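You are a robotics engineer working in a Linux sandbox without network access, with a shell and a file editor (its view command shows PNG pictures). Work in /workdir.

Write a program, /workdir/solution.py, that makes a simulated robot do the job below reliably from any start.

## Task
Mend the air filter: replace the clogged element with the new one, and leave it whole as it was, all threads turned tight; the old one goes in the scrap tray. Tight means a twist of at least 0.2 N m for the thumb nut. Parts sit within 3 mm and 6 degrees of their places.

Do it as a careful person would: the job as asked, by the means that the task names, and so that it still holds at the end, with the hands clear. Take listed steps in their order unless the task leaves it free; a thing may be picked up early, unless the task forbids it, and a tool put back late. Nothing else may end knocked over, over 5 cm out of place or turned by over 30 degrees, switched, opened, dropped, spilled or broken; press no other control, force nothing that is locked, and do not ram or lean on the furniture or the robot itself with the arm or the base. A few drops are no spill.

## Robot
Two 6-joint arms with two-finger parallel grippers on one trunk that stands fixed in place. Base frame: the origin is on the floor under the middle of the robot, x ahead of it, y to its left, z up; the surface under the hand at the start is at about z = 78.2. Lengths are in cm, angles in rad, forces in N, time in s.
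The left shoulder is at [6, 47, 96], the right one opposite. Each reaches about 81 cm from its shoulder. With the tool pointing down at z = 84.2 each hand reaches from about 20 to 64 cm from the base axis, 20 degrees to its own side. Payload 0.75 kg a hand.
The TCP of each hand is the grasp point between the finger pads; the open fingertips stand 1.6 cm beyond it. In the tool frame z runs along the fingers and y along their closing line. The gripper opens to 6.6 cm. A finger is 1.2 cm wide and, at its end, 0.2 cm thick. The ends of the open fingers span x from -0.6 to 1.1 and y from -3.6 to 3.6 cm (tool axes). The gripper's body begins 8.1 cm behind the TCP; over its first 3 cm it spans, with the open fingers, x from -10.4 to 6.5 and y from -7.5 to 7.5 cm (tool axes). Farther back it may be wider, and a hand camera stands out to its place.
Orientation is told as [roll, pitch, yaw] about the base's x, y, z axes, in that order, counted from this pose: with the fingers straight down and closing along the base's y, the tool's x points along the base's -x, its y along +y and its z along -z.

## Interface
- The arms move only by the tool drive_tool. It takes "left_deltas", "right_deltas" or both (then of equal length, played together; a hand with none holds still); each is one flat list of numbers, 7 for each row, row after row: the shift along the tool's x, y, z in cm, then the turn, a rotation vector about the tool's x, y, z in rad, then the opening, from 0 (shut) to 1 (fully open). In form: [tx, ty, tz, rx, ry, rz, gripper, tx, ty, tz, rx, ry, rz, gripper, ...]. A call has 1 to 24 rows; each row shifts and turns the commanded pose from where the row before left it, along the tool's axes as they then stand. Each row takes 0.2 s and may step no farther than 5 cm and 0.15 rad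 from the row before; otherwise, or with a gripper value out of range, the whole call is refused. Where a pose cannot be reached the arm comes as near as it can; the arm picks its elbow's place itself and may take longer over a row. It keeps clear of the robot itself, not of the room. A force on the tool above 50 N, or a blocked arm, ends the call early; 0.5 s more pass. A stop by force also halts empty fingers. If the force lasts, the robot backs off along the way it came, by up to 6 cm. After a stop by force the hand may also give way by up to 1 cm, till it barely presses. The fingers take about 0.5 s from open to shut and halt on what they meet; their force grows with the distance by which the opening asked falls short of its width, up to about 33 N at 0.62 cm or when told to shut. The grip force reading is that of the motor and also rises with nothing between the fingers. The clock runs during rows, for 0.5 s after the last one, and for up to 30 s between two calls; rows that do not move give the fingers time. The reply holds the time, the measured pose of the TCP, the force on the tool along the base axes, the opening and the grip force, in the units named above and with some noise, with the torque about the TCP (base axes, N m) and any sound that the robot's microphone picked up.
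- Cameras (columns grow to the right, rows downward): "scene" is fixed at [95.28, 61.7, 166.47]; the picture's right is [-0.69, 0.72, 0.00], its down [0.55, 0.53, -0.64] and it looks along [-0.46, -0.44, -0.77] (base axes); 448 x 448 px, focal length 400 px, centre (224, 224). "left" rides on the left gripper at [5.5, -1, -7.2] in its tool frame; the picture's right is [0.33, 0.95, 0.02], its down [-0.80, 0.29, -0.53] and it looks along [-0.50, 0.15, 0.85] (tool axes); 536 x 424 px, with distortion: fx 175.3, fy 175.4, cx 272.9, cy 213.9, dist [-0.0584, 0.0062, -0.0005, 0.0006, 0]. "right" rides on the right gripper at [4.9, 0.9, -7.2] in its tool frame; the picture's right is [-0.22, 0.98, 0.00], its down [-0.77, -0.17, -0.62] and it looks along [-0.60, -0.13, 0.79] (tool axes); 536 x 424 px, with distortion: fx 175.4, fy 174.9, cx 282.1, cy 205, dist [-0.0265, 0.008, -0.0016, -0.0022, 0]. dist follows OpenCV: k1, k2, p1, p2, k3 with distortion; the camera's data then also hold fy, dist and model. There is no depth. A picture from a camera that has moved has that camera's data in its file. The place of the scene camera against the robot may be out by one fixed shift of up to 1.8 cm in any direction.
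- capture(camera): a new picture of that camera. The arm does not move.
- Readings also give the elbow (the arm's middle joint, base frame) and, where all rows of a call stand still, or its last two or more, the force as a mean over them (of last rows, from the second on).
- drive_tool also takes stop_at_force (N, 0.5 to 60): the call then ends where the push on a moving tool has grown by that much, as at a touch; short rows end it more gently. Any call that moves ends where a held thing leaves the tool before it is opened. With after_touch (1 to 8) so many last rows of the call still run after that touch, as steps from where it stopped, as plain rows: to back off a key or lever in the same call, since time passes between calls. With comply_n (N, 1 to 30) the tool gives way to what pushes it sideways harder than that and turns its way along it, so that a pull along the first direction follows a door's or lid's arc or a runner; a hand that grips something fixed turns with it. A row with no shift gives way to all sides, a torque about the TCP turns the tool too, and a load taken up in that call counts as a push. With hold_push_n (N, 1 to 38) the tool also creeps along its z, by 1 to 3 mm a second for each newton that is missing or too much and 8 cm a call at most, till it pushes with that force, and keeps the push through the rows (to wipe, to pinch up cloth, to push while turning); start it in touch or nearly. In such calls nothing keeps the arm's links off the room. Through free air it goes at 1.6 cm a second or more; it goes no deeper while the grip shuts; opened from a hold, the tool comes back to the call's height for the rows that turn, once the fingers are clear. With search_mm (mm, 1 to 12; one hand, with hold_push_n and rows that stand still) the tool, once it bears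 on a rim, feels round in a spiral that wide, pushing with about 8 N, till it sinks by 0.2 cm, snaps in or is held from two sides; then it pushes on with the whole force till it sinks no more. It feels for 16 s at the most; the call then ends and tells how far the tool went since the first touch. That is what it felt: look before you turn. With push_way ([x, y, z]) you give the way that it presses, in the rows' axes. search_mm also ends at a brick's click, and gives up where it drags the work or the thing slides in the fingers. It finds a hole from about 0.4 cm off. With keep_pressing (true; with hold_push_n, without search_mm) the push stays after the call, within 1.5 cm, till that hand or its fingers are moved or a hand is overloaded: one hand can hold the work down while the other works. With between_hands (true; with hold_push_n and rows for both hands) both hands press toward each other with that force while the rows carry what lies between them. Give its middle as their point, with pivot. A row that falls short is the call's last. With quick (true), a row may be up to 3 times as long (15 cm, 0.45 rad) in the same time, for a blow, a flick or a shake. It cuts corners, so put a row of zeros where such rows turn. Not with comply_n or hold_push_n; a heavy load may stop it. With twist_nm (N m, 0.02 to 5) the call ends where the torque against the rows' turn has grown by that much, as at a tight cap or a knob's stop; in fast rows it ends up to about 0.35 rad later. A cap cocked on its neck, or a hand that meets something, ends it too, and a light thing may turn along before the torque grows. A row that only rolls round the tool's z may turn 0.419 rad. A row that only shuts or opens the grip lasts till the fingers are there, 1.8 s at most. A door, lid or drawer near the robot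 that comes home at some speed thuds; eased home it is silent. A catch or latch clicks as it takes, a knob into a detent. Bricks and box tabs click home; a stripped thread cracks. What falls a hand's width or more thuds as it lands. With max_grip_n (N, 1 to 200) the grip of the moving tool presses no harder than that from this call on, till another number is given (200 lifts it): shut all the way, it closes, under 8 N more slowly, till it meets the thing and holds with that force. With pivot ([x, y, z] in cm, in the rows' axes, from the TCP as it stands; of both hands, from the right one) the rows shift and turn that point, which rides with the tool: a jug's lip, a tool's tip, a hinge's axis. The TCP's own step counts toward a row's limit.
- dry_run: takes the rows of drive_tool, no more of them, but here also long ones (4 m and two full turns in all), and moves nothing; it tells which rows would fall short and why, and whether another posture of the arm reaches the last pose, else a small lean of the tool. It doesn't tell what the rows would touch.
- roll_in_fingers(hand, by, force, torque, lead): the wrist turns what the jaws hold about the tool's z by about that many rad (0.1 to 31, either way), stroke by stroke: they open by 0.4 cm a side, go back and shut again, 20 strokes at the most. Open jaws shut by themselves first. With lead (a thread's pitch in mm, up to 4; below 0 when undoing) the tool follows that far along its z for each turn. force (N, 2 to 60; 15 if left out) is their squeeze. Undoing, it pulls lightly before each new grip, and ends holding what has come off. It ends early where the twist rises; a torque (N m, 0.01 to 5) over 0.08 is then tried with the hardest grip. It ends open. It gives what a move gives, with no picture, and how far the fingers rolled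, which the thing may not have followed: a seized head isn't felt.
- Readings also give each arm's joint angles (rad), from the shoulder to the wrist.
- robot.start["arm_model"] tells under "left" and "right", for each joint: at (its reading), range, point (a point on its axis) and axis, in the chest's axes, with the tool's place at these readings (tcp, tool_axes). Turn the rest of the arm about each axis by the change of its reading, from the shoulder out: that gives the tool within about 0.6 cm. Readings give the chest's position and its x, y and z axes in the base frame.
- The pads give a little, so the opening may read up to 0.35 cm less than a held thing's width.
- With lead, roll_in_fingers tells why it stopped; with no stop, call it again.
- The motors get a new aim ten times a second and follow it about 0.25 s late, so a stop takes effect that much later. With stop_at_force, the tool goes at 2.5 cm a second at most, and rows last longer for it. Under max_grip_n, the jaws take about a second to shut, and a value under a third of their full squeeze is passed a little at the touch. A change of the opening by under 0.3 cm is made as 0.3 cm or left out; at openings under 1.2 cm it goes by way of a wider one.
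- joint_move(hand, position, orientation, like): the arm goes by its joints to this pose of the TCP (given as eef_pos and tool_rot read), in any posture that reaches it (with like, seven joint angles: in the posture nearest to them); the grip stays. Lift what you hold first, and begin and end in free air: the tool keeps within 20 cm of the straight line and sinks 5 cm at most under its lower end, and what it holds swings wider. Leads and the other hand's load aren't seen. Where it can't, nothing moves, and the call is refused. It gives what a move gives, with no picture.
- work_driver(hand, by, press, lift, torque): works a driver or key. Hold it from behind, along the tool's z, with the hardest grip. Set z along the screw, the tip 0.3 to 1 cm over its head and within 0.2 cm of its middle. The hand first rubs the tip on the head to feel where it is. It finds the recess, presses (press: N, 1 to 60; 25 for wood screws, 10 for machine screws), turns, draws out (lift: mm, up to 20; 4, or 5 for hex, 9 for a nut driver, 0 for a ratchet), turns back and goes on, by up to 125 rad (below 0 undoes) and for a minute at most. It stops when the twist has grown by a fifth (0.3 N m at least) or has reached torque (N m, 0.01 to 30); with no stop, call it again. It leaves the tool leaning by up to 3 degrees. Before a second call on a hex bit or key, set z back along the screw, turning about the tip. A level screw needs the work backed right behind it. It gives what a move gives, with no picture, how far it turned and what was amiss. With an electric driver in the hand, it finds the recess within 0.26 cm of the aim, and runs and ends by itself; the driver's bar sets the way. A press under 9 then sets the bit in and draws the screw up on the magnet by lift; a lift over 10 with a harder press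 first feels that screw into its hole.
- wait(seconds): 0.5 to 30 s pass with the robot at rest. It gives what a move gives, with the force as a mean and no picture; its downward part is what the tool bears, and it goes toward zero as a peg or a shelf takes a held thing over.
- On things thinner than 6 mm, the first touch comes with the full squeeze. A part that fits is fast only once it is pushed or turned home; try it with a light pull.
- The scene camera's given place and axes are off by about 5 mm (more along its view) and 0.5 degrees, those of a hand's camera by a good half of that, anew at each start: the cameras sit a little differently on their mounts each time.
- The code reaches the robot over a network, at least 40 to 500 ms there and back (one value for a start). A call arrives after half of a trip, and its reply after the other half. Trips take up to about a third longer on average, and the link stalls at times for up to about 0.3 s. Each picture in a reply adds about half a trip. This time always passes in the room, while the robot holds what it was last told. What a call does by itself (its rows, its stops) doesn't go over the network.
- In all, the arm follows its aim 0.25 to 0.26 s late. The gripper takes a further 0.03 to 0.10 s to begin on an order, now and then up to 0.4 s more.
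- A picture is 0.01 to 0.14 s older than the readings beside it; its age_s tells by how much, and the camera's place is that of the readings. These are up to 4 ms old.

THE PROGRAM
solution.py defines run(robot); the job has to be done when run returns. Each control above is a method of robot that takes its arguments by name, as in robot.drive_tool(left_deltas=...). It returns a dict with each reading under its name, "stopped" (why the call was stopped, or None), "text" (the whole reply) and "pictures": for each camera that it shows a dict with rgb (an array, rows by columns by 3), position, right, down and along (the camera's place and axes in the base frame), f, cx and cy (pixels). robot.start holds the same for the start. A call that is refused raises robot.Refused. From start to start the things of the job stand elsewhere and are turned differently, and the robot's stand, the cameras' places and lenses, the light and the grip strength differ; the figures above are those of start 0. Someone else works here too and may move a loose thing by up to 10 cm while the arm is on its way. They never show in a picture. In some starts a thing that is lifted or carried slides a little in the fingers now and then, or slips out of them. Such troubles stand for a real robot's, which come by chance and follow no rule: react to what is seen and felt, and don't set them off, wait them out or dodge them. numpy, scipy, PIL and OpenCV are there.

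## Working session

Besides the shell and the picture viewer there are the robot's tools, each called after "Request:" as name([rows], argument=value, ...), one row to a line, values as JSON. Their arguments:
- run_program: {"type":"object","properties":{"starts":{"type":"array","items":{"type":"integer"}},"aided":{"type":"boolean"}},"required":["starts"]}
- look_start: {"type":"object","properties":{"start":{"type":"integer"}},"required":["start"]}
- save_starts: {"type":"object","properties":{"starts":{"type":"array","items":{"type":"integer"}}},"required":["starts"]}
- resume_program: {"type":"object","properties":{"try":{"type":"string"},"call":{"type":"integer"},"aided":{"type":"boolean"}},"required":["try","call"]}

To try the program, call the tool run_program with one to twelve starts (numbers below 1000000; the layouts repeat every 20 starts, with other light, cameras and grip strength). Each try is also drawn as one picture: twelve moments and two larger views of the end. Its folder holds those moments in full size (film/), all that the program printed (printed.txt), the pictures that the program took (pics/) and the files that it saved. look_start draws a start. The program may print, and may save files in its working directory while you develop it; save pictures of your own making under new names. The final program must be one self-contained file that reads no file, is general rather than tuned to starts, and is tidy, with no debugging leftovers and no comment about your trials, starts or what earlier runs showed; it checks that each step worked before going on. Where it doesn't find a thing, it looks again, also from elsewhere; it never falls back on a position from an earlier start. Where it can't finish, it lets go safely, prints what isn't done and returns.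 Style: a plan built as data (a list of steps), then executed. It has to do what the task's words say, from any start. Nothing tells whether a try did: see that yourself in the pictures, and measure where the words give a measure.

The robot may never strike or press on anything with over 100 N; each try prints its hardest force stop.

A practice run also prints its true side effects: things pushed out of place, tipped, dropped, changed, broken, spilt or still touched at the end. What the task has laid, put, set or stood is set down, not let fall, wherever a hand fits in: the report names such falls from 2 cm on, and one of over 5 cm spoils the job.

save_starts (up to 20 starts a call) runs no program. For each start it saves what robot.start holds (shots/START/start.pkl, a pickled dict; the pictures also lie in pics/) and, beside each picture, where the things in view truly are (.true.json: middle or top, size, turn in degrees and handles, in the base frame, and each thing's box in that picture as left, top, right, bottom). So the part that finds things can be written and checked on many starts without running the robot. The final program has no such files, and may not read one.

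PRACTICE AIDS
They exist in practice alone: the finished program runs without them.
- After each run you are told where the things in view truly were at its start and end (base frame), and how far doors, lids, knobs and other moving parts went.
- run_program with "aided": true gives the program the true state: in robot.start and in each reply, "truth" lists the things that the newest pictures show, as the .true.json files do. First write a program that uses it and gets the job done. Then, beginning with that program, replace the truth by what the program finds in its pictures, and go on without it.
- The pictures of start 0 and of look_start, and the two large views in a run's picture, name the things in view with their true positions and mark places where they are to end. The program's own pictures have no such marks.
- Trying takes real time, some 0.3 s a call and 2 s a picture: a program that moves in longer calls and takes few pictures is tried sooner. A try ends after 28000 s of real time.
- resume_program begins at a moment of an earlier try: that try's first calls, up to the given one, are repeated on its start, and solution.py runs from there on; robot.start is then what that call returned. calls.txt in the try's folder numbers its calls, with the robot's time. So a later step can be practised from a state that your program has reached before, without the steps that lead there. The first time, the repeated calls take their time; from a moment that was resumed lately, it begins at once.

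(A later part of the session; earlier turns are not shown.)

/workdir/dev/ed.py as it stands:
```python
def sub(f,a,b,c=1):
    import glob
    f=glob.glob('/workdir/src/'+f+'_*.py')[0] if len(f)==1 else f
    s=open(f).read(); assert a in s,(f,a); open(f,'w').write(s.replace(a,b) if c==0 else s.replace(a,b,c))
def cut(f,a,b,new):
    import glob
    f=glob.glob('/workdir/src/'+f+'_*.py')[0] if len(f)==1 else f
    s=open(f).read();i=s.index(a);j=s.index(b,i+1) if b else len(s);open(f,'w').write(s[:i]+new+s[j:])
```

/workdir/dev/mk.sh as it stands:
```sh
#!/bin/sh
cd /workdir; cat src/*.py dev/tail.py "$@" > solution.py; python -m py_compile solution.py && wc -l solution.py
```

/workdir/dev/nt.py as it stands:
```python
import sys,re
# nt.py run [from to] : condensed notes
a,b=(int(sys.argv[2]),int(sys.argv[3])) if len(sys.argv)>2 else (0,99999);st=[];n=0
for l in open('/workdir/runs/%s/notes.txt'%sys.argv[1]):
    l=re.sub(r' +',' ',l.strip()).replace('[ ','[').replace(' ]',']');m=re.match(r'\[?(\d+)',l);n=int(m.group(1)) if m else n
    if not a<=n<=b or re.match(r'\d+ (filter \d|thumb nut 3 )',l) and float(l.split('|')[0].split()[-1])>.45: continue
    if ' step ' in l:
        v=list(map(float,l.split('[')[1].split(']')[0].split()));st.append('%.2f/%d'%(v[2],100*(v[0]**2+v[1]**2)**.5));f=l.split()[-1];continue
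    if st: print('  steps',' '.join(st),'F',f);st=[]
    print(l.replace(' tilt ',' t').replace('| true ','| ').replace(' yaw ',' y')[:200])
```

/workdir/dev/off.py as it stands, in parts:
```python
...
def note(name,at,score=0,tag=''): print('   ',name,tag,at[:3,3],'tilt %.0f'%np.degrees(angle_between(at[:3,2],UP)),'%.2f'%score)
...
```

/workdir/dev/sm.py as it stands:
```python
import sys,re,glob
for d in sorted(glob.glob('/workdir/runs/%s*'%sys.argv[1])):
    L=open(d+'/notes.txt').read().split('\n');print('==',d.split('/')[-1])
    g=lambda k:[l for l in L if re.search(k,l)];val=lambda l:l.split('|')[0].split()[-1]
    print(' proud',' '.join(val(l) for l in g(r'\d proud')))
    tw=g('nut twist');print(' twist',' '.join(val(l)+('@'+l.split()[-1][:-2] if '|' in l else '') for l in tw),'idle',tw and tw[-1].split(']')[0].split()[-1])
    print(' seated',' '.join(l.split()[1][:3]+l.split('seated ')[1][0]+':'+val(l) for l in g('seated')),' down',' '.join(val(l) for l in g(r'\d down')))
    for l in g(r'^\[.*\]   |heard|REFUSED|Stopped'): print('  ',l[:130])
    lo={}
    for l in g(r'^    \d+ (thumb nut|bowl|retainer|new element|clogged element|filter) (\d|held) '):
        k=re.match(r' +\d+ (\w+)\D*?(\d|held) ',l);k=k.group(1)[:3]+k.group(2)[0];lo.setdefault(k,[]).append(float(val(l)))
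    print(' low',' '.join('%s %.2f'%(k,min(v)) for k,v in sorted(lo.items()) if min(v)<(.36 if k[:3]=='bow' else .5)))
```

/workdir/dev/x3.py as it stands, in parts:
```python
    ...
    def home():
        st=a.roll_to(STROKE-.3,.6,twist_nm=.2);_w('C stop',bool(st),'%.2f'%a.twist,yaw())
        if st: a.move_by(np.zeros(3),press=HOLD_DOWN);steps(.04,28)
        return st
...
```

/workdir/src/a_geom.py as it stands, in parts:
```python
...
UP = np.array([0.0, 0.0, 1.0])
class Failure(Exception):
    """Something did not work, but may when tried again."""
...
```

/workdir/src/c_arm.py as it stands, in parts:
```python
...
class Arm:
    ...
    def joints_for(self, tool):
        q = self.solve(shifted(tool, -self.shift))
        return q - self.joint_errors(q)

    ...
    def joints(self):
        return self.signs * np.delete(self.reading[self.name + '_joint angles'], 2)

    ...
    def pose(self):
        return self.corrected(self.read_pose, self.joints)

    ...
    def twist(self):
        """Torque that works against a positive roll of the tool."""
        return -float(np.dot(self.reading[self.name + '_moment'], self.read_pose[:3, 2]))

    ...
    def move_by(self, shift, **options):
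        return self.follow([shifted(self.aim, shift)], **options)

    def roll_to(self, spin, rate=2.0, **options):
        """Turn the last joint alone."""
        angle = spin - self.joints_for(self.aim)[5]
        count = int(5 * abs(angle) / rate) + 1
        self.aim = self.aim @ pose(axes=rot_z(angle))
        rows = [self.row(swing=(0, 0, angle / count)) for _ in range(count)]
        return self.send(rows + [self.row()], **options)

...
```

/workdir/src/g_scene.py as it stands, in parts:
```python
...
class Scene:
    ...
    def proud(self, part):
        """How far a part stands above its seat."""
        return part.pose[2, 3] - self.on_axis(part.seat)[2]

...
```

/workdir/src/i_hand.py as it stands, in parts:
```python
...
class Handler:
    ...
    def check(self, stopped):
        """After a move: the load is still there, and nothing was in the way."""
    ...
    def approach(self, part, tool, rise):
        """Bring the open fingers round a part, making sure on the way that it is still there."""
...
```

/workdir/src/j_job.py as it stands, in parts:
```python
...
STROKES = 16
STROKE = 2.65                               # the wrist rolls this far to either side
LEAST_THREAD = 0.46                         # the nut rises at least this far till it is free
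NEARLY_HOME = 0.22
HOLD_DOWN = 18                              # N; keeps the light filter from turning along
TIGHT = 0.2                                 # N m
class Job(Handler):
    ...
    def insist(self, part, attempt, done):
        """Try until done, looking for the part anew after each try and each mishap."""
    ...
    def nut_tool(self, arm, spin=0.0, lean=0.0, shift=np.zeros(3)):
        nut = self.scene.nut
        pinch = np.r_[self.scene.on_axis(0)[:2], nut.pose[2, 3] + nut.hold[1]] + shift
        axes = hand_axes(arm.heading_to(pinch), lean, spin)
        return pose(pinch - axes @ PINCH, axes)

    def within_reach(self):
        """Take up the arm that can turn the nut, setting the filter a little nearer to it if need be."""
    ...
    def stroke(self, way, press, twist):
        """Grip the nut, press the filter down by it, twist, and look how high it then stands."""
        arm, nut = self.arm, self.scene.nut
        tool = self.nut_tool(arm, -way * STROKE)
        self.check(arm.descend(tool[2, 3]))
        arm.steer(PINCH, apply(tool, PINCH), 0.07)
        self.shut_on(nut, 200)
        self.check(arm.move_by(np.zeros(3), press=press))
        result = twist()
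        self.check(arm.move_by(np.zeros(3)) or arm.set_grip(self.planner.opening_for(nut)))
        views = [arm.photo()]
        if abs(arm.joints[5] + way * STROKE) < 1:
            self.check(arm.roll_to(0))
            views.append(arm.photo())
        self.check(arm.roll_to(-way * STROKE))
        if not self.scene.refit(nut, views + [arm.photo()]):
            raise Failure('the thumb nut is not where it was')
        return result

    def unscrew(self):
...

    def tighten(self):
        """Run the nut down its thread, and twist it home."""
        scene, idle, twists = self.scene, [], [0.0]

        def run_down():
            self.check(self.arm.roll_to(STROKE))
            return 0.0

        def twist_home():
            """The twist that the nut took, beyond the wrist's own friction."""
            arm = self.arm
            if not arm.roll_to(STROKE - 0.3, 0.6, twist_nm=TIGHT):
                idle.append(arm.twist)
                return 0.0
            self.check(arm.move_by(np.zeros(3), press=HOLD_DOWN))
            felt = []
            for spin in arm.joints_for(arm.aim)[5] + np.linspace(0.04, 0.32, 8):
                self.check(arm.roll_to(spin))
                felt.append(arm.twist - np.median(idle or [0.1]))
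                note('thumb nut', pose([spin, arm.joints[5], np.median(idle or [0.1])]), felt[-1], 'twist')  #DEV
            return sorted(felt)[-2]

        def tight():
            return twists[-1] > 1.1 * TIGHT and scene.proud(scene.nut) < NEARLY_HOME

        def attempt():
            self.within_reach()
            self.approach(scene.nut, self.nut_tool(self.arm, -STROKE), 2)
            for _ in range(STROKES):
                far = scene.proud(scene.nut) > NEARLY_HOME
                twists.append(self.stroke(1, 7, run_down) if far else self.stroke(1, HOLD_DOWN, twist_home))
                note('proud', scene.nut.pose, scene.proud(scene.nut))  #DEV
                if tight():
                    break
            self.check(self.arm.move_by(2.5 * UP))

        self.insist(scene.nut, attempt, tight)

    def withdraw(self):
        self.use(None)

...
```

```bash
cd /workdir/dev && python - <<'E'
from ed import *
cut('j','    def tighten(self):','    def withdraw(self):','''    def tighten(self):
        """Run the nut down its thread, and twist it home."""
        scene, idle, twists = self.scene, [0.1], [0.0]

        def run_down(*pace, **limit):
            stopped = self.arm.roll_to(STROKE - 0.3, *pace, **limit)
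            if not stopped:
                idle.append(abs(self.arm.twist))
            return stopped

        def twist_home():
            """The twist that the nut took at least three times, beyond the wrist's own friction."""
            arm, felt = self.arm, [0.0] * 5
            if run_down(0.6, twist_nm=TIGHT):
                self.check(arm.move_by(np.zeros(3), press=HOLD_DOWN))
                for spin in arm.joints_for(arm.aim)[5] + np.linspace(0.04, 0.48, 12):
                    self.check(arm.roll_to(spin))
                    felt = sorted(felt + [arm.twist - np.median(idle)])
                    note('thumb nut', pose([spin, arm.joints[5], np.median(idle)]), arm.twist - np.median(idle), 'twist')  #DEV
                    if felt[-5] > 1.1 * TIGHT:
                        break
            twists.append(felt[-3])

        def tight():
            return twists[-1] > 1.1 * TIGHT and scene.proud(scene.nut) < NEARLY_HOME

        def attempt():
            self.within_reach()
            self.approach(scene.nut, self.nut_tool(self.arm, -STROKE), 2)
            for _ in range(STROKES):
                if scene.proud(scene.nut) > NEARLY_HOME:
                    self.stroke(1, 7, lambda: self.check(run_down()))
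                else:
                    self.stroke(1, HOLD_DOWN, twist_home)
                note('proud', scene.nut.pose, scene.proud(scene.nut))  #DEV
                if tight():
                    break
            self.check(self.arm.move_by(2.5 * UP))

        self.insist(scene.nut, attempt, tight)

''')
sub('j','''        result = twist()
''','''        twist()
''')
sub('j','''            raise Failure('the thumb nut is not where it was')
        return result
''','''            raise Failure('the thumb nut is not where it was')
''')
E
cd ..; python dev/sm.py 017; python dev/sm.py 013; dev/mk.sh
```

```text
== 017_start22
 proud 0.14 0.20 0.36 0.41 0.53 0.63 0.74 0.84 0.81 0.75 0.61 0.52 0.42 0.32 0.20 0.12 0.07 0.01
 twist 0.12@-158 0.11@-160 0.20@-162 0.16@-164 0.18@-166 0.29@-169 0.33@-170 0.31@-172 idle 0.08
 seated new0:-0.01 ret0:-0.06 bow0:1.71 bow1:0.04 thu0:-0.07  down 0.17 0.08 -0.03 -0.18
   [502 t637 r748]   the fingers met something beside the thumb nut
 low bow1 0.30 bowh 0.32
== 017_start24
 proud 0.05 0.12 0.28 0.32 0.44 0.56 0.61 0.70 0.67 0.57 0.50 0.42 0.31 0.20 0.14 0.00 -0.09
 twist 0.26@-20 0.09@-23 0.12@-25 0.07@-27 0.15@-29 0.17@-31 0.18@-33 0.25@-35 idle 0.23
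 seated new0:-0.06 ret0:-0.08 bow0:0.02 thu0:-0.00  down 0.09 -0.37 0.02 0.04
   [276 t459 r511]   the left arm stopped: stopped in row 3 (left hand): the held thing left the tool; the commanded pose is now the 
   [278 t463 r517]   the retainer slipped out of the fingers
     REFUSED 421 joint_move it found no way there; nothing moved
     REFUSED 506 joint_move it found no way there; nothing moved
 low 
== 017_start26
 proud 0.00 0.09 0.22 0.34 0.45 0.56 0.59 0.61 0.46 0.41 0.31 0.13 0.05 -0.01 -0.08
 twist 0.12@152 0.17@150 0.16@147 0.15@145 0.32@143 0.26@141 0.31@139 0.33@137 idle 0.08
 seated new0:-0.06 ret0:-0.08 bow0:-0.01 thu0:-0.19  down -0.13 -0.04 -0.09 -0.10
   [244 t344 r408]   the retainer slipped out of the fingers
     REFUSED 274 joint_move it found no way there; nothing moved
   [564 t785 r894]   the fingers missed the thumb nut
 low fil1 0.47
== 017_start28
 proud 0.33 0.39 0.49 0.59 0.71 0.79 0.76 0.66 0.55 0.48 0.37 0.25 0.15 0.07 -0.04
 twist 0.36@38 0.37@38 0.46@37 0.46@36 0.43@35 0.46@35 0.43@35 0.22@35 idle 0.09
 seated new0:-0.02 ret0:-0.38 bow0:0.40 bow1:0.04 thu0:0.05  down 0.06 0.06 0.00 0.02
   [258 t355 r427]   the left arm stopped: stopped in row 1 (left hand): the held thing left the tool; the commanded pose is now the 
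 low ret1 0.44
== 013_start25
 proud 0.12 0.21 0.31 0.45 0.52 0.59 0.59 0.62 0.53 0.40 0.30 0.23 0.12 -0.01 -0.06 -0.15
 twist  idle []
 seated sea :-0.18 sea :-0.09 sea :0.14 sea :-0.28 sea :-0.04  down -0.10 -0.07 -0.14 -0.06
   [466 t725 r721]   the left arm stopped: out of reach
 low bowh 0.29 fil1 0.43 ret1 0.47
== 013_start27
 proud 0.22 0.32 0.42 0.56 0.64 0.76 0.82 0.83 0.80 0.71 0.60 0.52 0.42 0.29 0.17 0.12 0.00 -0.11
 twist  idle []
 seated sea :-0.13 sea :-0.03 sea :-0.01 sea :0.08  down -0.02 0.02 0.02 -0.02 0.04
   [720 t904 r995]   the bowl does not go over the stud
   [797 t1002 r1093]   the thumb nut is not where it was
 low bow1 0.34 bowh 0.28 thu1 0.07 thu2 0.04
1852 solution.py
```

```bash
cd /workdir/dev && python - <<'E'
from ed import *
sub('j','NEARLY_HOME = 0.22\n','NEARLY_HOME = 0.33\n')
E
cd ..; dev/mk.sh
```

```text
1852 solution.py
```

Request:
run_program(starts=[40,41,23,29,30,31], aided=true)

```text
start 40: the program ran to its end; ended at 924 s after 663 calls; force stops 0; side effects: none; picture: runs/020_start40/film.png
truly, at the start (base frame, cm): air filter base middle [46.9, -10.9, 84.3], turned -80.0 degrees; new element middle [37.7, 13.9, 81.6], turned -164.0 degrees; element retainer middle [46.9, -10.9, 87.9], turned -80.0 degrees; filter bowl middle [46.9, -10.9, 85.6], turned -80.0 degrees; thumb nut middle [46.9, -10.9, 89.9], turned -80.0 degrees; clogged element middle [46.9, -10.9, 84.6], turned -80.0 degrees; scrap top [41.7, -28.2, 78.6], turned -126.0 degrees; spares board middle [35.7, 16.1, 78.7], turned -92.0 degrees; scrap tray middle [41.7, -28.2, 79.6], turned -126.0 degrees; used cotton swab middle [65.0, 12.5, 78.4], turned -84.0 degrees; airbrush needle stop middle [63.4, -36.7, 78.8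], turned to 0.0 degrees (shut 0.0, open 360.0); air hose middle [68.2, 2.2, 79.1]; airbrush middle [63.1, -43.2, 79.1], turned -81.0 degrees; nozzle cap middle [76.9, -40.5, 92.2], turned -87.0 degrees
truly, at the end (base frame, cm): air filter base middle [46.7, -11.2, 84.3], turned -83.0 degrees; new element middle [46.7, -11.2, 84.6], turned -153.0 degrees; element retainer middle [46.7, -11.2, 87.9], turned 13.0 degrees; filter bowl middle [46.7, -11.2, 85.6], turned -63.0 degrees; thumb nut middle [46.7, -11.2, 89.9], turned -160.0 degrees; clogged element middle [41.8, -28.3, 81.1], turned 17.0 degrees; scrap top [41.7, -28.2, 78.6], turned -126.0 degrees; air filter leaflet middle [38.8, 49.0, 91.4], turned -94.0 degrees; scrap tray middle [41.7, -28.2, 79.6], turned -126.0 degrees; spares board middle [35.7, 16.1, 78.7], turned -92.0 degrees
truly, parts that move: airbrush needle stop turns from 0 (shut) to 360 (open) degrees: 0 at the start, 0 to 0 on the way, 0 at the end; airbrush air button slides from 0 (shut) to 2 (open) mm: -0 at the start, -0 to -0 on the way, -0 at the end
663 The filter is mended.

start 41: the program ran to its end; ended at 1299 s after 943 calls; force stops 0; side effects: none; picture: runs/020_start41/film.png
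truly, at the start (base frame, cm): air filter base middle [39.5, -9.3, 84.4], turned -46.0 degrees; new element middle [46.9, 15.7, 81.8], turned -92.0 degrees; element retainer middle [39.5, -9.3, 87.9], turned -46.0 degrees; filter bowl middle [39.5, -9.3, 85.6], turned -46.0 degrees; thumb nut middle [39.5, -9.3, 89.9], turned -110.0 degrees; clogged element middle [39.5, -9.3, 84.6], turned -46.0 degrees; scrap top [41.0, -37.0, 78.8], turned -74.0 degrees; spares board middle [46.7, 12.9, 78.8], turned -145.0 degrees; scrap tray middle [41.0, -37.0, 80.0], turned -74.0 degrees; airbrush needle stop middle [57.7, -41.8, 78.9], turned to 0.0 degrees (shut 0.0, open 360.0); nozzle cap middle [70.4, -47.7, 92.4], turned -97.0 degrees; airbrush middle [56.3, -48.2, 79.2], turned -91.0 degrees; detail brush middle [63.8, -50.3, 78.6], turned 163.0 degrees; round squeeze bottle middle [70.4, -47.7, 84.8], turned -97.0 degrees; cleaning pot lid middle [61.0, -62.7, 84.0], turned -75.0 degrees; used cotton swab middle [67.2, 6.5, 78.6], turned -93.0 degrees
truly, at the end (base frame, cm): air filter base middle [39.0, -8.1, 84.4], turned -49.0 degrees; new element middle [39.1, -8.0, 84.6], turned -22.0 degrees; element retainer middle [39.1, -8.0, 87.9], turned -139.0 degrees; filter bowl middle [39.0, -8.0, 85.6], turned 104.0 degrees; thumb nut middle [39.0, -8.1, 89.8], turned -46.0 degrees; clogged element middle [40.6, -35.1, 81.3], turned -157.0 degrees; scrap top [41.1, -37.0, 78.8], turned -74.0 degrees; air filter leaflet middle [46.9, 45.3, 92.6], turned -94.0 degrees; scrap tray middle [41.1, -37.0, 80.0], turned -74.0 degrees; airbrush needle stop middle [57.7, -41.8, 78.9], turned to 0.0 degrees (shut 0.0, open 360.0)
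truly, parts that move: airbrush needle stop turns from 0 (shut) to 360 (open) degrees: 0 at the start, 0 to 0 on the way, 0 at the end; airbrush air button slides from 0 (shut) to 2 (open) mm: -0 at the start, -0 to -0 on the way, -0 at the end; paint mixer shaft turns from 0 (shut) to 360 (open) degrees: -0 at the start, -0 to -0 on the way, -0 at the end
411   the right arm stopped: out of reach
648   the bowl does not go over the stud
943 The filter is mended.

start 23: the program ran to its end; ended at 725 s after 588 calls; force stops 0; side effects: none; picture: runs/020_start23/film.png
truly, at the start (base frame, cm): air filter base middle [37.9, 10.4, 84.7], turned -27.0 degrees; new element middle [39.0, 32.8, 82.0], turned 95.0 degrees; element retainer middle [37.9, 10.4, 88.2], turned -27.0 degrees; filter bowl middle [37.9, 10.4, 86.0], turned -27.0 degrees; thumb nut middle [37.9, 10.4, 90.2], turned -27.0 degrees; clogged element middle [37.9, 10.4, 84.9], turned -27.0 degrees; scrap top [41.9, -10.1, 79.1], turned -99.0 degrees; scrap tray middle [41.9, -10.1, 80.2], turned -99.0 degrees; spares board middle [35.5, 31.7, 79.1], turned -75.0 degrees; airbrush needle stop middle [65.3, -18.0, 79.2], turned to 0.0 degrees (shut 0.0, open 360.0); airbrush middle [65.3, -24.5, 79.5], turned -78.0 degrees
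truly, at the end (base frame, cm): air filter base middle [37.5, 11.1, 84.7], turned -26.0 degrees; new element middle [37.5, 11.2, 84.9], turned 46.0 degrees; element retainer middle [37.5, 11.1, 88.2], turned 59.0 degrees; filter bowl middle [37.6, 11.1, 86.0], turned 76.0 degrees; thumb nut middle [49.7, 15.1, 79.4], turned -129.0 degrees; clogged element middle [42.1, -10.4, 81.5], turned -135.0 degrees; scrap top [41.9, -10.1, 79.1], turned -99.0 degrees; spares board middle [35.4, 31.8, 79.1], turned -74.0 degrees; air filter leaflet middle [42.1, 65.3, 91.8], turned -78.0 degrees; scrap tray middle [41.9, -10.1, 80.2], turned -99.0 degrees
truly, parts that move: airbrush needle stop turns from 0 (shut) to 360 (open) degrees: 0 at the start, 0 to 0 on the way, 0 at the end; airbrush air button slides from 0 (shut) to 2 (open) mm: -0 at the start, -0 to -0 on the way, -0 at the end
443   the left arm stopped: stopped (left hand): the held thing left the tool; the commanded pose is now the measu
445   the bowl slipped out of the fingers
588 Stopped: no hand gets at the thumb nut. Not done: put the thumb nut on; tighten the thumb nut; take the hands

start 29: the program ran to its end; ended at 901 s after 651 calls; force stops 0; side effects: none; picture: runs/020_start29/film.png
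truly, at the start (base frame, cm): air filter base middle [49.6, -11.7, 84.9], turned -117.0 degrees; new element middle [43.9, 13.2, 82.1], turned -108.0 degrees; element retainer middle [49.6, -11.7, 88.4], turned -117.0 degrees; filter bowl middle [49.6, -11.7, 86.2], turned -117.0 degrees; thumb nut middle [49.6, -11.7, 90.6], turned -177.0 degrees; clogged element middle [49.6, -11.7, 85.1], turned -117.0 degrees; scrap top [46.0, -32.7, 79.1], turned -89.0 degrees; spares board middle [43.3, 15.3, 79.2], turned -115.0 degrees; scrap tray middle [46.0, -32.7, 80.2], turned -89.0 degrees; used cotton swab middle [67.1, 12.2, 78.9], turned -86.0 degrees; air hose middle [69.3, 2.2, 79.6]; air filter leaflet middle [44.0, 46.7, 92.7], turned -85.0 degrees
truly, at the end (base frame, cm): air filter base middle [49.6, -11.7, 84.9], turned -116.0 degrees; new element middle [49.5, -11.8, 85.1], turned -96.0 degrees; element retainer middle [49.6, -11.8, 88.4], turned -73.0 degrees; filter bowl middle [49.6, -11.7, 86.2], turned -66.0 degrees; thumb nut middle [49.6, -11.7, 90.5], turned -106.0 degrees; clogged element middle [46.4, -32.6, 81.7], turned 71.0 degrees; scrap top [46.0, -32.7, 79.1], turned -89.0 degrees; air filter leaflet middle [44.0, 46.7, 92.7], turned -85.0 degrees; scrap tray middle [46.0, -32.7, 80.2], turned -89.0 degrees; spares board middle [43.3, 15.3, 79.2], turned -115.0 degrees
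truly, parts that move: airbrush needle stop turns from 0 (shut) to 360 (open) degrees: 0 at the start, 0 to 0 on the way, 0 at the end; airbrush air button slides from 0 (shut) to 2 (open) mm: -0 at the start, -0 to -0 on the way, -0 at the end; paint mixer shaft turns from 0 (shut) to 360 (open) degrees: -0 at the start, -0 to -0 on the way, -0 at the end
651 The filter is mended.

start 30: the program ran to its end; ended at 787 s after 603 calls; force stops 0; side effects: none; picture: runs/020_start30/film.png
truly, at the start (base frame, cm): air filter base middle [36.5, 8.0, 83.7], turned -148.0 degrees; new element middle [39.7, 28.5, 81.1], turned -100.0 degrees; element retainer middle [36.5, 8.0, 87.2], turned -148.0 degrees; filter bowl middle [36.5, 8.0, 85.0], turned -148.0 degrees; thumb nut middle [36.5, 8.0, 89.3], turned 56.0 degrees; clogged element middle [36.5, 8.0, 83.9], turned -148.0 degrees; scrap top [42.6, -16.0, 78.1], turned -54.0 degrees; scrap tray middle [42.6, -16.0, 79.2], turned -54.0 degrees; spares board middle [38.1, 27.8, 78.2], turned -58.0 degrees; air filter leaflet middle [37.0, 59.4, 90.1], turned -82.0 degrees; used cotton swab middle [60.9, 22.9, 78.0], turned -82.0 degrees; mixing cup middle [62.5, 49.5, 79.9], turned -110.0 degrees; airbrush needle stop middle [60.5, -26.4, 78.3], turned to 0.0 degrees (shut 0.0, open 360.0); air hose middle [64.4, 13.2, 78.6]; measuring jug middle [59.5, 62.6, 83.6], turned -25.0 degrees; used paper wad middle [74.4, 36.5, 79.1]
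truly, at the end (base frame, cm): air filter base middle [36.4, 8.0, 83.7], turned -148.0 degrees; new element middle [36.4, 7.9, 83.9], turned -72.0 degrees; element retainer middle [36.4, 8.0, 87.2], turned 60.0 degrees; filter bowl middle [36.4, 7.9, 85.0], turned -27.0 degrees; thumb nut middle [36.4, 8.0, 89.1], turned -143.0 degrees; clogged element middle [42.3, -15.4, 80.6], turned 52.0 degrees; scrap top [42.6, -16.0, 78.1], turned -54.0 degrees; air filter leaflet middle [37.0, 59.4, 90.1], turned -82.0 degrees; spares board middle [38.1, 27.8, 78.2], turned -58.0 degrees; scrap tray middle [42.6, -16.0, 79.2], turned -54.0 degrees
truly, parts that move: airbrush needle stop turns from 0 (shut) to 360 (open) degrees: 0 at the start, 0 to 0 on the way, 0 at the end; airbrush paint lever turns from 0 (shut) to 22 (open) degrees: -0 at the start, -0 to -0 on the way, -0 at the end; airbrush air button slides from 0 (shut) to 2 (open) mm: -0 at the start, -0 to -0 on the way, -0 at the end
603 The filter is mended.

start 31: the program ran to its end; ended at 806 s after 578 calls; force stops 0; side effects: none; picture: runs/020_start31/film.png
truly, at the start (base frame, cm): air filter base middle [42.1, -6.1, 83.3], turned -72.0 degrees; new element middle [42.0, 16.0, 80.7], turned -139.0 degrees; element retainer middle [42.1, -6.1, 86.9], turned -72.0 degrees; filter bowl middle [42.1, -6.1, 84.6], turned -72.0 degrees; thumb nut middle [42.1, -6.1, 88.8], turned -72.0 degrees; clogged element middle [42.1, -6.1, 83.6], turned -72.0 degrees; scrap top [39.9, -26.3, 77.7], turned -80.0 degrees; spares board middle [39.6, 11.6, 77.7], turned -104.0 degrees; scrap tray middle [39.9, -26.3, 78.7], turned -80.0 degrees; airbrush needle stop middle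 [64.5, -35.3, 77.8], turned to 0.0 degrees (shut 0.0, open 360.0); used cotton swab middle [64.3, 14.0, 77.5], turned -81.0 degrees; air filter leaflet middle [38.9, 48.6, 91.0], turned -89.0 degrees; airbrush middle [64.4, -41.8, 78.2], turned -79.0 degrees; air hose middle [67.5, 3.6, 78.2]; nozzle cap middle [78.1, -38.6, 91.3], turned -85.0 degrees
truly, at the end (base frame, cm): air filter base middle [42.0, -6.0, 83.3], turned -71.0 degrees; new element middle [42.0, -6.1, 83.6], turned 79.0 degrees; element retainer middle [42.0, -6.1, 86.9], turned 39.0 degrees; filter bowl middle [42.0, -6.1, 84.6], turned 19.0 degrees; thumb nut middle [42.0, -6.0, 88.8], turned 78.0 degrees; clogged element middle [40.0, -26.5, 80.1], turned 25.0 degrees; scrap top [39.9, -26.3, 77.7], turned -80.0 degrees; air filter leaflet middle [38.9, 48.6, 91.0], turned -89.0 degrees; scrap tray middle [39.9, -26.3, 78.7], turned -80.0 degrees; spares board middle [39.6, 11.6, 77.7], turned -104.0 degrees
truly, parts that move: airbrush needle stop turns from 0 (shut) to 360 (open) degrees: 0 at the start, 0 to 0 on the way, 0 at the end; airbrush air button slides from 0 (shut) to 2 (open) mm: -0 at the start, -0 to -0 on the way, -0 at the end; airbrush paint lever turns from 0 (shut) to 22 (open) degrees: -0 at the start, -0 to -0 on the way, -0 at the end
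578 The filter is mended.
```

```bash
cd /workdir; python dev/sm.py 020; python dev/nt.py 020_start23 420 600 | cut -c1-170
```

```text
== 020_start23
 proud -0.01 0.09 0.18 0.31 0.36 0.48 0.56 0.59 0.56
 twist  idle []
 seated new0:-0.14 ret0:-0.21 bow0:0.07 bow0:1.55 bow1:-0.08  down -0.29 -0.21 -0.34 -0.10
     REFUSED 312 joint_move it found no way there; nothing moved
     [443 joint_move] heard: thud | stopped (left hand): the held thing left the tool; the commanded pose is now the measured one
   [443 t552 r643]   the left arm stopped: stopped (left hand): the held thing left the tool; the commanded pose is now the measured 
   [445 t554 r645]   the bowl slipped out of the fingers
   [588 t725 r835] Stopped: no hand gets at the thumb nut. Not done: put the thumb nut on; tighten the thumb nut; take the hands clea
 low bow1 0.24 bow2 0.08 bowh 0.15 fil1 0.49
== 020_start29
 proud 0.10 0.21 0.29 0.40 0.49 0.64 0.74 0.76 0.76 0.66 0.56 0.48 0.40 0.28 0.22 0.09 0.01 -0.12 -0.10
 twist 0.14@-98 0.23@-99 0.23@-101 0.28@-103 0.26@-104 0.32@-105 idle 0.09
 seated new0:-0.10 ret0:-0.10 bow0:0.35 bow1:0.00 thu0:0.59 thu1:-0.01  down -0.03 0.02 0.15 -0.15
 low fil1 0.49 ret1 0.48
== 020_start30
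 proud 0.30 0.38 0.45 0.55 0.61 0.62 0.63 0.52 0.45 0.35 0.27 0.15 0.07 0.01
 twist 0.26@-141 0.34@-141 0.36@-142 0.42@-142 0.27@-143 idle 0.1
 seated new0:-0.09 ret0:-0.07 bow0:1.69 bow1:0.44 bow2:0.45 bow3:0.10 thu0:-0.13  down 0.35 -0.06 0.27 0.01
 low bow1 0.33
== 020_start31
 proud 0.03 0.15 0.23 0.35 0.43 0.52 0.53 0.56 0.45 0.38 0.26 0.17 0.09 -0.01 -0.09
 twist 0.53@85 0.53@83 0.56@81 0.58@80 0.44@79 idle 0.09
 seated new0:-0.10 ret0:-0.18 bow0:0.03 thu0:-0.04  down -0.11 -0.07 -0.10 -0.13
 low 
== 020_start40
 proud -0.00 0.13 0.21 0.29 0.36 0.50 0.52 0.51 0.43 0.37 0.23 0.17 0.04 -0.04 -0.12
 twist 0.37@-153 0.41@-154 0.43@-156 0.42@-158 0.32@-160 idle 0.07
 seated new0:-0.15 ret0:-0.12 bow0:-0.01 thu0:0.50 thu1:0.58 thu2:0.63 thu3:0.58 thu4:0.54 thu5:0.56 thu6:0.62 thu7:0.00  down -0.04 0.04 -0.05 -0.16
 low 
== 020_start41
 proud 0.14 0.26 0.34 0.46 0.54 0.62 0.63 0.67 0.55 0.46 0.36 0.26 0.19 0.12 -0.01 -0.07
 twist 0.21@-40 0.22@-41 0.24@-42 0.32@-43 0.25@-44 0.30@-46 idle 0.07
 seated new0:-0.04 new0:-0.16 ret0:-0.08 bow0:0.37 bow1:0.37 bow2:0.33 bow3:0.33 bow4:0.29 bow5:0.27 bow6:0.26 bow7:0.28 bow8:0.25 bow0:0.36 bow1:0.35 bow2:-0.04 bow0:0.08 thu0:-0.30  down 0.03 0.08 0.05 -0.01 0.11
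     REFUSED 343 joint_move it found no way there; nothing moved
   [411 t584 r660]   the right arm stopped: out of reach
   [648 t881 r1140]   the bowl does not go over the stud
 low bowh 0.32 fil1 0.41 fil2 0.10 new1 0.40 new2 0.09 ret1 0.46
423 retainer 2 [37.16 10.9 87.49] t0 0.67 | [37.5, 11.1] z0 87.4 t0 y59.0
[423 t529 r620] fit the bowl
423 pick left [44.24 22.91 85.08] t0 0.05
427 bowl 1 [44.27 22.95 78.58] t0 0.55 | [44.8, 23.0] z0 78.7 t0 y-3.0
435 bowl 1 [44.22 22.99 78.58] t0 0.39 | [44.9, 23.1] z0 78.6 t0 y-3.0
442 bowl held [44.52 22.78 85.35] t1 0.42 | [45.0, 23.0] z0 85.3 t3 y-7.0
442 regrip [0.01 -0.11 -0.96] t2 0.00
442 put [37.07 11.14 89.96] t1 0.09
[443 joint_move] heard: thud | stopped (left hand): the held thing left the tool; the commanded pose is now the measured one
[443 t552 r643] the left arm stopped: stopped (left hand): the held thing left the tool; the commanded pose is now the measured one
[445 t554 r645] the bowl slipped out of the fingers
461 bowl 2 [44.32 22.99 78.05] t2 0.08 | [34.2, 23.8] z0 78.3 t90 y110.0
473 bowl search 4 [37. 24.9 81.34] t90 0.40 | [34.2, 23.8] z0 78.3 t90 y110.0
480 bowl 2 [36.9 24.71 81.33] t90 0.40 | [34.2, 23.8] z0 78.3 t90 y110.0
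480 pick left [31.18 22.66 82.19] t36 1.52
483 bowl 1 [37.1 24.58 81.33] t90 0.33 | [34.2, 23.8] z0 78.3 t90 y110.0
489 bowl 1 [36.75 24.67 81.33] t90 0.24 | [34.2, 23.8] z0 78.3 t90 y109.0
496 bowl held [36.82 24.22 88.38] t83 0.15 | [34.1, 23.6] z0 85.7 t88 y109.0
496 put [37.92 11.47 88.68] t53 1.08
505 bowl held [36.83 10.98 91.98] t1 0.51 | [37.4, 11.1] z0 92.1 t1 y129.0
505 regrip [0.23 -0.16 0.21] t1 0.00
  steps 7.29/9 4.94/18 2.47/9 2.15/3 1.78/2 1.50/3 1.01/1 0.84/13 0.57/9 0.18/7 0.08/16 0.07/5 F 6.00
518 bowl seated 0 [36.91 10.96 82.67] t0 0.07 | [37.6, 11.1] z0 82.7 t1 y129.0
527 bowl 2 [37.17 10.99 82.97] t0 0.41 | [37.5, 11.1] z0 82.7 t2 y129.0
527 pick left [37.17 10.99 89.47] t0 0.08
541 bowl held [37.12 10.85 92.79] t2 0.38 | [37.5, 11.1] z0 92.6 t1 y129.0
541 regrip [-0.09 -0.17 -0.03] t2 0.00
541 put [37.13 10.86 89.06] t1 0.05
548 bowl held [37.03 10.96 92.07] t0 0.42 | [37.4, 11.1] z0 91.9 t0 y76.0
548 regrip [0.01 -0.01 -0.02] t0 0.00
  steps 7.21/7 4.63/18 2.44/10 2.19/6 1.84/3 1.56/12 1.57/8 1.55/16 1.55/17 F 13.40
558 bowl seated 0 [37.39 10.84 84.16] t1 1.55 | [37.8, 11.1] z0 84.0 t1 y76.0
  steps 2.42/14 2.07/13 1.67/6 1.50/4 1.24/6 0.89/4 0.64/5 0.31/7 -0.01/3 -0.08/7 F 8.20
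572 bowl seated 1 [37.19 10.85 82.53] t1 -0.08 | [37.6, 11.1] z0 82.4 t0 y76.0
581 bowl 2 [37.18 10.93 82.58] t0 0.47 | [37.6, 11.1] z0 82.4 t0 y76.0
[581 t716 r829] put the thumb nut on
[588 t725 r835] Stopped: no hand gets at the thumb nut. Not done: put the thumb nut on; tighten the thumb nut; take the hands clear
```

```bash
cd /workdir; python dev/nt.py 020_start23 0 600 | grep "thumb nut" | tail -4| cut -c1-170;  python dev/nt.py 020_start40 400 560 | cut -c1-170
```

```text
207 thumb nut held [48.89 14.86 82.92] t1 0.69 | [49.4, 14.9] z0 83.0 t1 y-130.0
221 thumb nut 2 [49.22 15.02 78.43] t0 0.79 | [49.7, 15.1] z0 78.6 t0 y-129.0
[581 t716 r829] put the thumb nut on
[588 t725 r835] Stopped: no hand gets at the thumb nut. Not done: put the thumb nut on; tighten the thumb nut; take the hands clear
406 retainer 2 [46.81 -11.34 86.97] t0 0.69 | [46.8, -11.2] z0 87.1 t0 y17.0
[406 t575 r668] fit the bowl
406 pick right [36.04 -17.04 84.78] t9 0.10
410 bowl 1 [36.15 -16.93 78.23] t0 0.52 | [36.1, -16.8] z0 78.2 t0 y-80.0
417 bowl 1 [36.07 -16.84 78.23] t0 0.44 | [36.1, -16.7] z0 78.2 t0 y-79.0
424 bowl held [36.22 -16.69 86.24] t1 0.44 | [36.2, -16.5] z0 86.1 t1 y-79.0
424 regrip [-0.05 -0.01 0.08] t0 0.00
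424 put [46.69 -11.55 88.5] t9 0.08
433 bowl held [46.59 -11.52 91.62] t1 0.42 | [46.6, -11.3] z0 91.5 t0 y-58.0
433 regrip [0.03 -0.02 -0.02] t0 0.00
  steps 7.35/17 4.86/1 2.43/2 2.13/5 1.78/7 1.54/5 1.24/5 0.80/2 0.53/8 0.30/14 0.02/10 -0.01/12 F 3.80
446 bowl seated 0 [46.83 -11.28 82.13] t0 -0.01 | [46.8, -11.1] z0 82.1 t0 y-58.0
455 bowl 2 [46.79 -11.29 82.07] t0 0.49 | [46.8, -11.1] z0 82.1 t0 y-58.0
[455 t638 r734] put the thumb nut on
455 pick right [36.12 -4.93 80.25] t0 0.21
459 thumb nut 1 [36.12 -4.95 78.24] t0 0.74 | [36.1, -4.8] z0 78.2 t0 y-8.0
464 thumb nut 1 [36.09 -5.02 78.24] t0 0.64 | [36.1, -4.9] z0 78.2 t0 y-8.0
466 thumb nut held [35.99 -5.05 82.22] t2 0.76 | [36.0, -4.9] z0 82.2 t0 y-8.0
466 regrip [-0.04 0.03 -0.07] t2 0.00
466 put [46.8 -11.38 91.7] t2 0.27
470 thumb nut held [46.8 -11.5 92.32] t1 0.73 | [46.8, -11.4] z0 92.3 t1 y-24.0
470 regrip [-0.04 -0.01 -0.04] t1 0.00
  steps 1.37/2 1.35/9 1.20/5 0.65/9 0.55/6 0.55/4 0.50/4 0.50/18 F 12.50
479 thumb nut seated 0 [46.93 -10.94 90.26] t1 0.50 | [46.9, -10.8] z0 90.3 t3 y-25.0
482 thumb nut held [46.92 -10.94 91.65] t1 0.73 | [46.9, -10.8] z0 91.6 t3 y-25.0
482 regrip [-0.03 0.04 0.08] t0 0.00
  steps 1.57/20 1.04/12 0.99/15 0.61/3 0.60/4 0.60/10 0.58/10 F 11.00
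490 thumb nut seated 1 [46.85 -10.96 90.33] t1 0.58 | [46.8, -10.9] z0 90.3 t2 y-25.0
493 thumb nut held [46.85 -11.03 91.72] t1 0.74 | [46.8, -10.9] z0 91.7 t2 y-25.0
493 regrip [0.03 0.02 0.02] t0 0.00
  steps 1.40/14 1.11/2 0.88/2 0.63/5 0.63/7 0.63/10 0.63/10 F 9.50
501 thumb nut seated 2 [46.88 -11. 90.37] t0 0.63 | [46.8, -10.9] z0 90.3 t2 y-25.0
504 thumb nut held [46.87 -10.95 91.71] t0 0.75 | [46.8, -10.9] z0 91.7 t2 y-25.0
504 regrip [-0.02 0.01 -0.04] t0 0.00
  steps 1.60/13 1.35/4 0.88/2 0.80/4 0.58/10 0.58/6 0.58/16 0.58/17 F 11.00
513 thumb nut seated 3 [47.02 -10.86 90.33] t1 0.58 | [47.0, -10.8] z0 90.3 t3 y-25.0
516 thumb nut held [47.02 -10.94 91.68] t1 0.74 | [47.0, -10.8] z0 91.7 t3 y-25.0
516 regrip [0.01 -0.05 -0.01] t0 0.00
  steps 1.55/15 1.32/4 1.14/5 0.71/5 0.54/3 0.54/8 0.54/8 0.54/9 F 13.30
525 thumb nut seated 4 [46.73 -11.02 90.29] t1 0.54 | [46.7, -10.9] z0 90.3 t2 y-25.0
528 thumb nut held [46.68 -11.09 91.72] t0 0.75 | [46.6, -11.0] z0 91.7 t2 y-25.0
528 regrip [-0. 0.02 0.01] t0 0.00
  steps 1.43/30 1.17/17 0.88/10 0.59/5 0.58/3 0.57/8 0.56/18 F 11.80
536 thumb nut seated 5 [47.15 -11.13 90.32] t1 0.56 | [47.1, -11.0] z0 90.4 t2 y-26.0
539 thumb nut held [47.23 -11.08 91.91] t2 0.71 | [47.2, -11.0] z0 91.9 t2 y-26.0
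539 regrip [-0. 0.02 0.05] t2 0.00
  steps 1.17/30 0.76/15 0.61/4 0.62/7 0.61/10 0.62/11 F 5.40
546 thumb nut seated 6 [46.84 -10.88 90.37] t1 0.62 | [46.8, -10.8] z0 90.3 t2 y-26.0
549 thumb nut held [46.78 -10.94 91.61] t0 0.73 | [46.8, -10.8] z0 91.6 t2 y-26.0
549 regrip [-0.04 -0.02 -0.03] t0 0.00
  steps 1.52/25 1.22/8 1.04/2 0.80/6 0.47/8 0.12/5 0.00/8 0.00/6 F 5.60
558 thumb nut seated 7 [46.77 -11.29 89.75] t0 0.00 | [46.7, -11.2] z0 89.8 t0 y-27.0
```

```bash
cd /workdir; python dev/nt.py 020_start41 335 830 | grep -v "regrip\|filter 1" | cut -c1-150
```

```text
339 new element 1 [46.8 15.83 79.3] t0 0.79 | [46.9, 15.7] z0 79.3 t0 y-92.0
341 new element held [46.82 15.77 84.86] t0 0.73 | [46.9, 15.6] z0 84.9 t0 y-92.0
341 put [39.3 -8.68 86.13] t36 0.44
REFUSED 343 joint_move it found no way there; nothing moved
347 new element held [39.29 -9.09 91.48] t2 0.63 | [39.3, -9.3] z0 91.4 t1 y116.0
  steps 9.34/11 9.26/2 9.06/5 8.56/9 8.35/11 8.16/6 8.01/17 8.01/37 7.82/34 4.43/22 2.08/72 1.76/44 1.49/39 0.82/17 0.69/5 0.44/4 0.19/6 0.01/3 -0.04/
367 new element seated 0 [38.31 -10.43 82.24] t4 -0.04 | [38.1, -10.7] z0 82.2 t52 y115.0
376 filter 2 [38.78 -9.47 78.39] t0 0.10 | [39.2, -7.6] z0 78.4 t0 y-47.0
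394 new element 2 [38.29 -6.75 81.45] t0 0.09 | [33.3, -13.0] z0 77.9 t90 y119.0
394 new element search 4 [35.41 -11.72 80.09] t92 0.46 | [33.3, -13.0] z0 77.9 t90 y119.0
403 new element 2 [35.47 -11.71 80.12] t91 0.59 | [33.3, -13.0] z0 77.9 t90 y119.0
403 pick right [31.92 -13.75 80.86] t37 3.10
409 new element 1 [35.33 -11.88 80.12] t91 0.45 | [33.3, -13.0] z0 77.9 t90 y119.0
[411 drive_tool] right hand out of reach, approached as far as the arm can: row 1 (row 1: the arm would meet the robot's body; short by 0.3 cm and 0.0
[411 t584 r660] the right arm stopped: out of reach
427 new element 2 [35.44 -11.71 80.08] t89 0.51 | [33.3, -13.0] z0 77.9 t90 y119.0
427 pick right [31.88 -13.69 80.96] t35 2.35
432 new element 1 [35.33 -11.93 80.08] t89 0.45 | [33.3, -13.0] z0 77.9 t90 y119.0
438 new element 1 [35.43 -12.01 80.08] t89 0.40 | [33.4, -13.1] z0 77.9 t90 y119.0
440 new element held [35.5 -11.87 85.5] t88 0.64 | [33.4, -13.0] z0 83.6 t90 y120.0
440 put [39.8 -8.16 86.45] t54 0.92
444 new element held [39.22 -7.62 91.61] t1 0.63 | [39.4, -7.7] z0 91.5 t178 y-30.0
  steps 9.07/8 8.77/4 8.39/7 8.25/4 7.92/1 5.41/4 2.91/6 1.86/7 1.54/5 1.30/0 0.97/3 0.75/2 0.52/1 0.13/11 -0.14/10 -0.16/11 F 6.50
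461 new element seated 0 [39.07 -7.36 82.02] t1 -0.16 | [39.2, -7.5] z0 82.1 t178 y-30.0
472 new element 2 [39.15 -7.46 82.07] t0 0.73 | [39.2, -7.5] z0 82.1 t180 y-30.0
[472 t666 r733] fit the retainer
472 pick right [50.13 -26.87 80.78] t0 0.34
476 retainer 1 [50.15 -26.88 78.41] t0 0.69 | [50.2, -27.0] z0 78.4 t0 y-13.0
485 retainer 1 [50.09 -26.95 78.41] t0 0.71 | [50.1, -27.0] z0 78.4 t0 y-13.0
487 retainer held [50.3 -26.83 82.6] t0 0.66 | [50.4, -26.9] z0 82.6 t1 y-13.0
487 put [39.03 -7.63 89.25] t1 0.52
491 retainer held [39.21 -7.6 91.33] t5 0.68 | [39.3, -7.6] z0 91.3 t3 y-135.0
  steps 4.17/21 3.87/5 3.65/10 3.42/2 3.10/2 2.70/5 0.90/2 0.74/6 0.50/5 0.03/7 -0.08/4 F 4.30
503 retainer seated 0 [39.07 -7.51 87.] t0 -0.08 | [39.1, -7.6] z0 87.0 t2 y-135.0
512 retainer 2 [39.08 -7.5 87.02] t0 0.65 | [39.2, -7.5] z0 87.1 t0 y-135.0
[512 t720 r788] fit the bowl
512 pick right [35.22 -21.82 84.86] t0 0.03
516 bowl 1 [35.09 -22.02 78.38] t0 0.56 | [35.2, -22.1] z0 78.4 t0 y-105.0
523 bowl 1 [35.06 -22.22 78.38] t0 0.42 | [35.1, -22.3] z0 78.4 t0 y-104.0
530 bowl held [35.38 -21.87 86.46] t1 0.43 | [35.4, -22.0] z0 86.4 t1 y-103.0
530 put [39.13 -7.57 88.44] t0 0.06
539 bowl held [38.7 -7.65 90.91] t2 0.39 | [39.0, -7.8] z0 90.9 t2 y18.0
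  steps 7.51/16 4.72/19 2.48/7 2.12/9 1.88/7 1.50/8 1.23/11 0.89/3 0.67/10 0.43/5 0.37/7 0.35/11 0.37/11 F 10.40
553 bowl seated 0 [39.08 -7.43 82.57] t1 0.37 | [39.3, -7.6] z0 82.4 t4 y18.0
  steps 1.37/6 1.14/17 0.72/7 0.43/5 0.38/12 0.38/4 0.37/12 F 12.20
564 bowl seated 1 [39.05 -7.47 82.55] t0 0.37 | [39.3, -7.6] z0 82.4 t4 y19.0
  steps 1.59/5 1.23/6 0.87/6 0.61/4 0.40/7 0.39/6 0.38/13 0.33/15 F 13.50
576 bowl seated 2 [39.08 -7.47 82.51] t0 0.33 | [39.3, -7.7] z0 82.4 t5 y19.0
  steps 1.49/7 1.06/9 0.84/1 0.38/4 0.36/9 0.35/6 0.33/2 F 12.50
587 bowl seated 3 [39.06 -7.44 82.52] t1 0.33 | [39.3, -7.7] z0 82.3 t5 y19.0
  steps 1.44/11 1.23/2 0.98/2 0.72/8 0.40/8 0.38/1 0.32/3 0.29/21 F 14.60
599 bowl seated 4 [39.06 -7.44 82.49] t1 0.29 | [39.3, -7.7] z0 82.3 t6 y19.0
  steps 1.55/21 1.23/16 0.85/16 0.65/12 0.33/10 0.30/6 0.29/7 0.27/9 F 14.50
611 bowl seated 5 [39.14 -7.57 82.48] t1 0.27 | [39.4, -7.8] z0 82.3 t6 y19.0
  steps 1.51/24 1.18/11 0.64/1 0.52/21 0.29/10 0.27/5 0.26/8 0.26/7 F 10.60
623 bowl seated 6 [39.06 -7.4 82.47] t1 0.26 | [39.3, -7.7] z0 82.4 t5 y19.0
  steps 1.47/14 1.25/9 0.98/7 0.64/6 0.36/10 0.36/7 0.36/6 0.28/7 F 11.60
635 bowl seated 7 [39.01 -7.56 82.46] t0 0.28 | [39.3, -7.8] z0 82.3 t6 y19.0
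  steps 1.55/19 1.00/18 0.70/4 0.29/15 0.29/1 0.28/2 0.25/3 F 14.30
646 bowl seated 8 [39.22 -7.5 82.46] t1 0.25 | [39.4, -7.8] z0 82.4 t5 y19.0
[648 t881 r1140] the bowl does not go over the stud
656 put [33.94 -20.22 85.39] t0 0.40
665 bowl held [33.59 -20.4 85.41] t2 0.32 | [33.7, -20.5] z0 85.0 t7 y-57.0
  steps 0.85/0 0.57/0 0.20/0 0.20/0 0.19/0 0.11/0 F 15.80
672 down [34.26 -19.63 78.55] t2 0.11
681 bowl 2 [34.06 -19.9 78.33] t0 0.57 | [34.1, -19.9] z0 78.4 t0 y-57.0
681 pick right [34.06 -19.9 84.8] t0 0.03
684 bowl 1 [34.07 -19.92 78.33] t0 0.60 | [34.1, -19.9] z0 78.4 t0 y-57.0
688 bowl 1 [33.99 -19.85 78.33] t0 0.44 | [34.1, -19.9] z0 78.4 t0 y-57.0
695 bowl held [34.07 -19.72 86.46] t1 0.65 | [34.1, -19.8] z0 86.4 t1 y-57.0
695 put [39.1 -7.43 88.63] t0 0.04
704 bowl held [38.98 -7.73 91.7] t0 0.42 | [39.1, -7.7] z0 91.6 t0 y-155.0
  steps 7.05/16 4.67/3 2.30/6 2.00/5 1.66/1 1.35/5 1.09/3 0.72/1 0.53/3 0.40/4 0.38/5 0.36/8 0.36/12 F 14.20
718 bowl seated 0 [39.16 -7.45 82.55] t1 0.36 | [39.2, -7.5] z0 82.5 t0 y-155.0
  steps 1.47/10 1.25/15 0.98/3 0.68/8 0.44/4 0.37/8 0.35/9 0.35/16 F 13.30
730 bowl seated 1 [39.09 -7.42 82.56] t1 0.35 | [39.1, -7.5] z0 82.5 t1 y-155.0
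  steps 1.42/14 1.11/12 0.73/3 0.49/7 0.23/4 0.02/2 -0.04/4 F 10.10
741 bowl seated 2 [39.1 -7.6 82.15] t1 -0.04 | [39.1, -7.6] z0 82.1 t0 y-155.0
750 bowl 2 [38.77 -7.58 82.35] t2 0.43 | [39.1, -7.6] z0 82.1 t0 y-155.0
750 pick right [39.04 -7.55 88.82] t2 0.10
764 bowl held [39.3 -7.47 92.25] t1 0.56 | [39.3, -7.6] z0 92.2 t1 y-158.0
764 put [39.11 -7.58 88.65] t2 0.04
771 bowl held [38.9 -7.79 91.84] t1 0.43 | [39.0, -7.8] z0 91.7 t1 y105.0
  steps 7.10/22 4.49/10 2.47/9 2.15/10 1.80/5 1.52/5 1.13/9 0.69/22 0.33/13 0.08/3 0.08/4 F 6.30
783 bowl seated 0 [39.06 -7.54 82.25] t0 0.08 | [39.1, -7.6] z0 82.1 t0 y105.0
792 bowl 2 [39.08 -7.51 82.14] t0 0.43 | [39.1, -7.6] z0 82.1 t0 y105.0
[792 t1069 r1422] put the thumb nut on
792 pick right [46.17 -20.92 80.28] t0 0.12
796 thumb nut 1 [46.18 -20.93 78.29] t0 0.75 | [46.2, -21.0] z0 78.4 t0 y-106.0
800 thumb nut 1 [46.07 -21.05 78.29] t0 0.64 | [46.1, -21.1] z0 78.4 t0 y-107.0
802 thumb nut held [46.29 -20.95 82.44] t1 0.64 | [46.3, -21.0] z0 82.5 t0 y-107.0
802 put [39.08 -7.59 91.71] t1 0.20
806 thumb nut held [38.96 -7.56 92.45] t0 0.69 | [39.1, -7.6] z0 92.4 t1 y-6.0
  steps 1.64/3 1.31/10 0.84/8 0.72/5 0.34/7 0.17/4 -0.04/9 -0.30/5 F 7.50
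815 thumb nut seated 0 [39.1 -7.51 89.53] t1 -0.30 | [39.2, -7.6] z0 89.8 t0 y-13.0
824 thumb nut 2 [39.07 -7.58 89.8] t0 0.73 | [39.2, -7.6] z0 89.8 t0 y-14.0
[824 t1109 r1474] tighten the thumb nut
827 thumb nut 1 [39.11 -7.6 89.8] t0 0.73 | [39.2, -7.6] z0 89.8 t0 y-14.0
```

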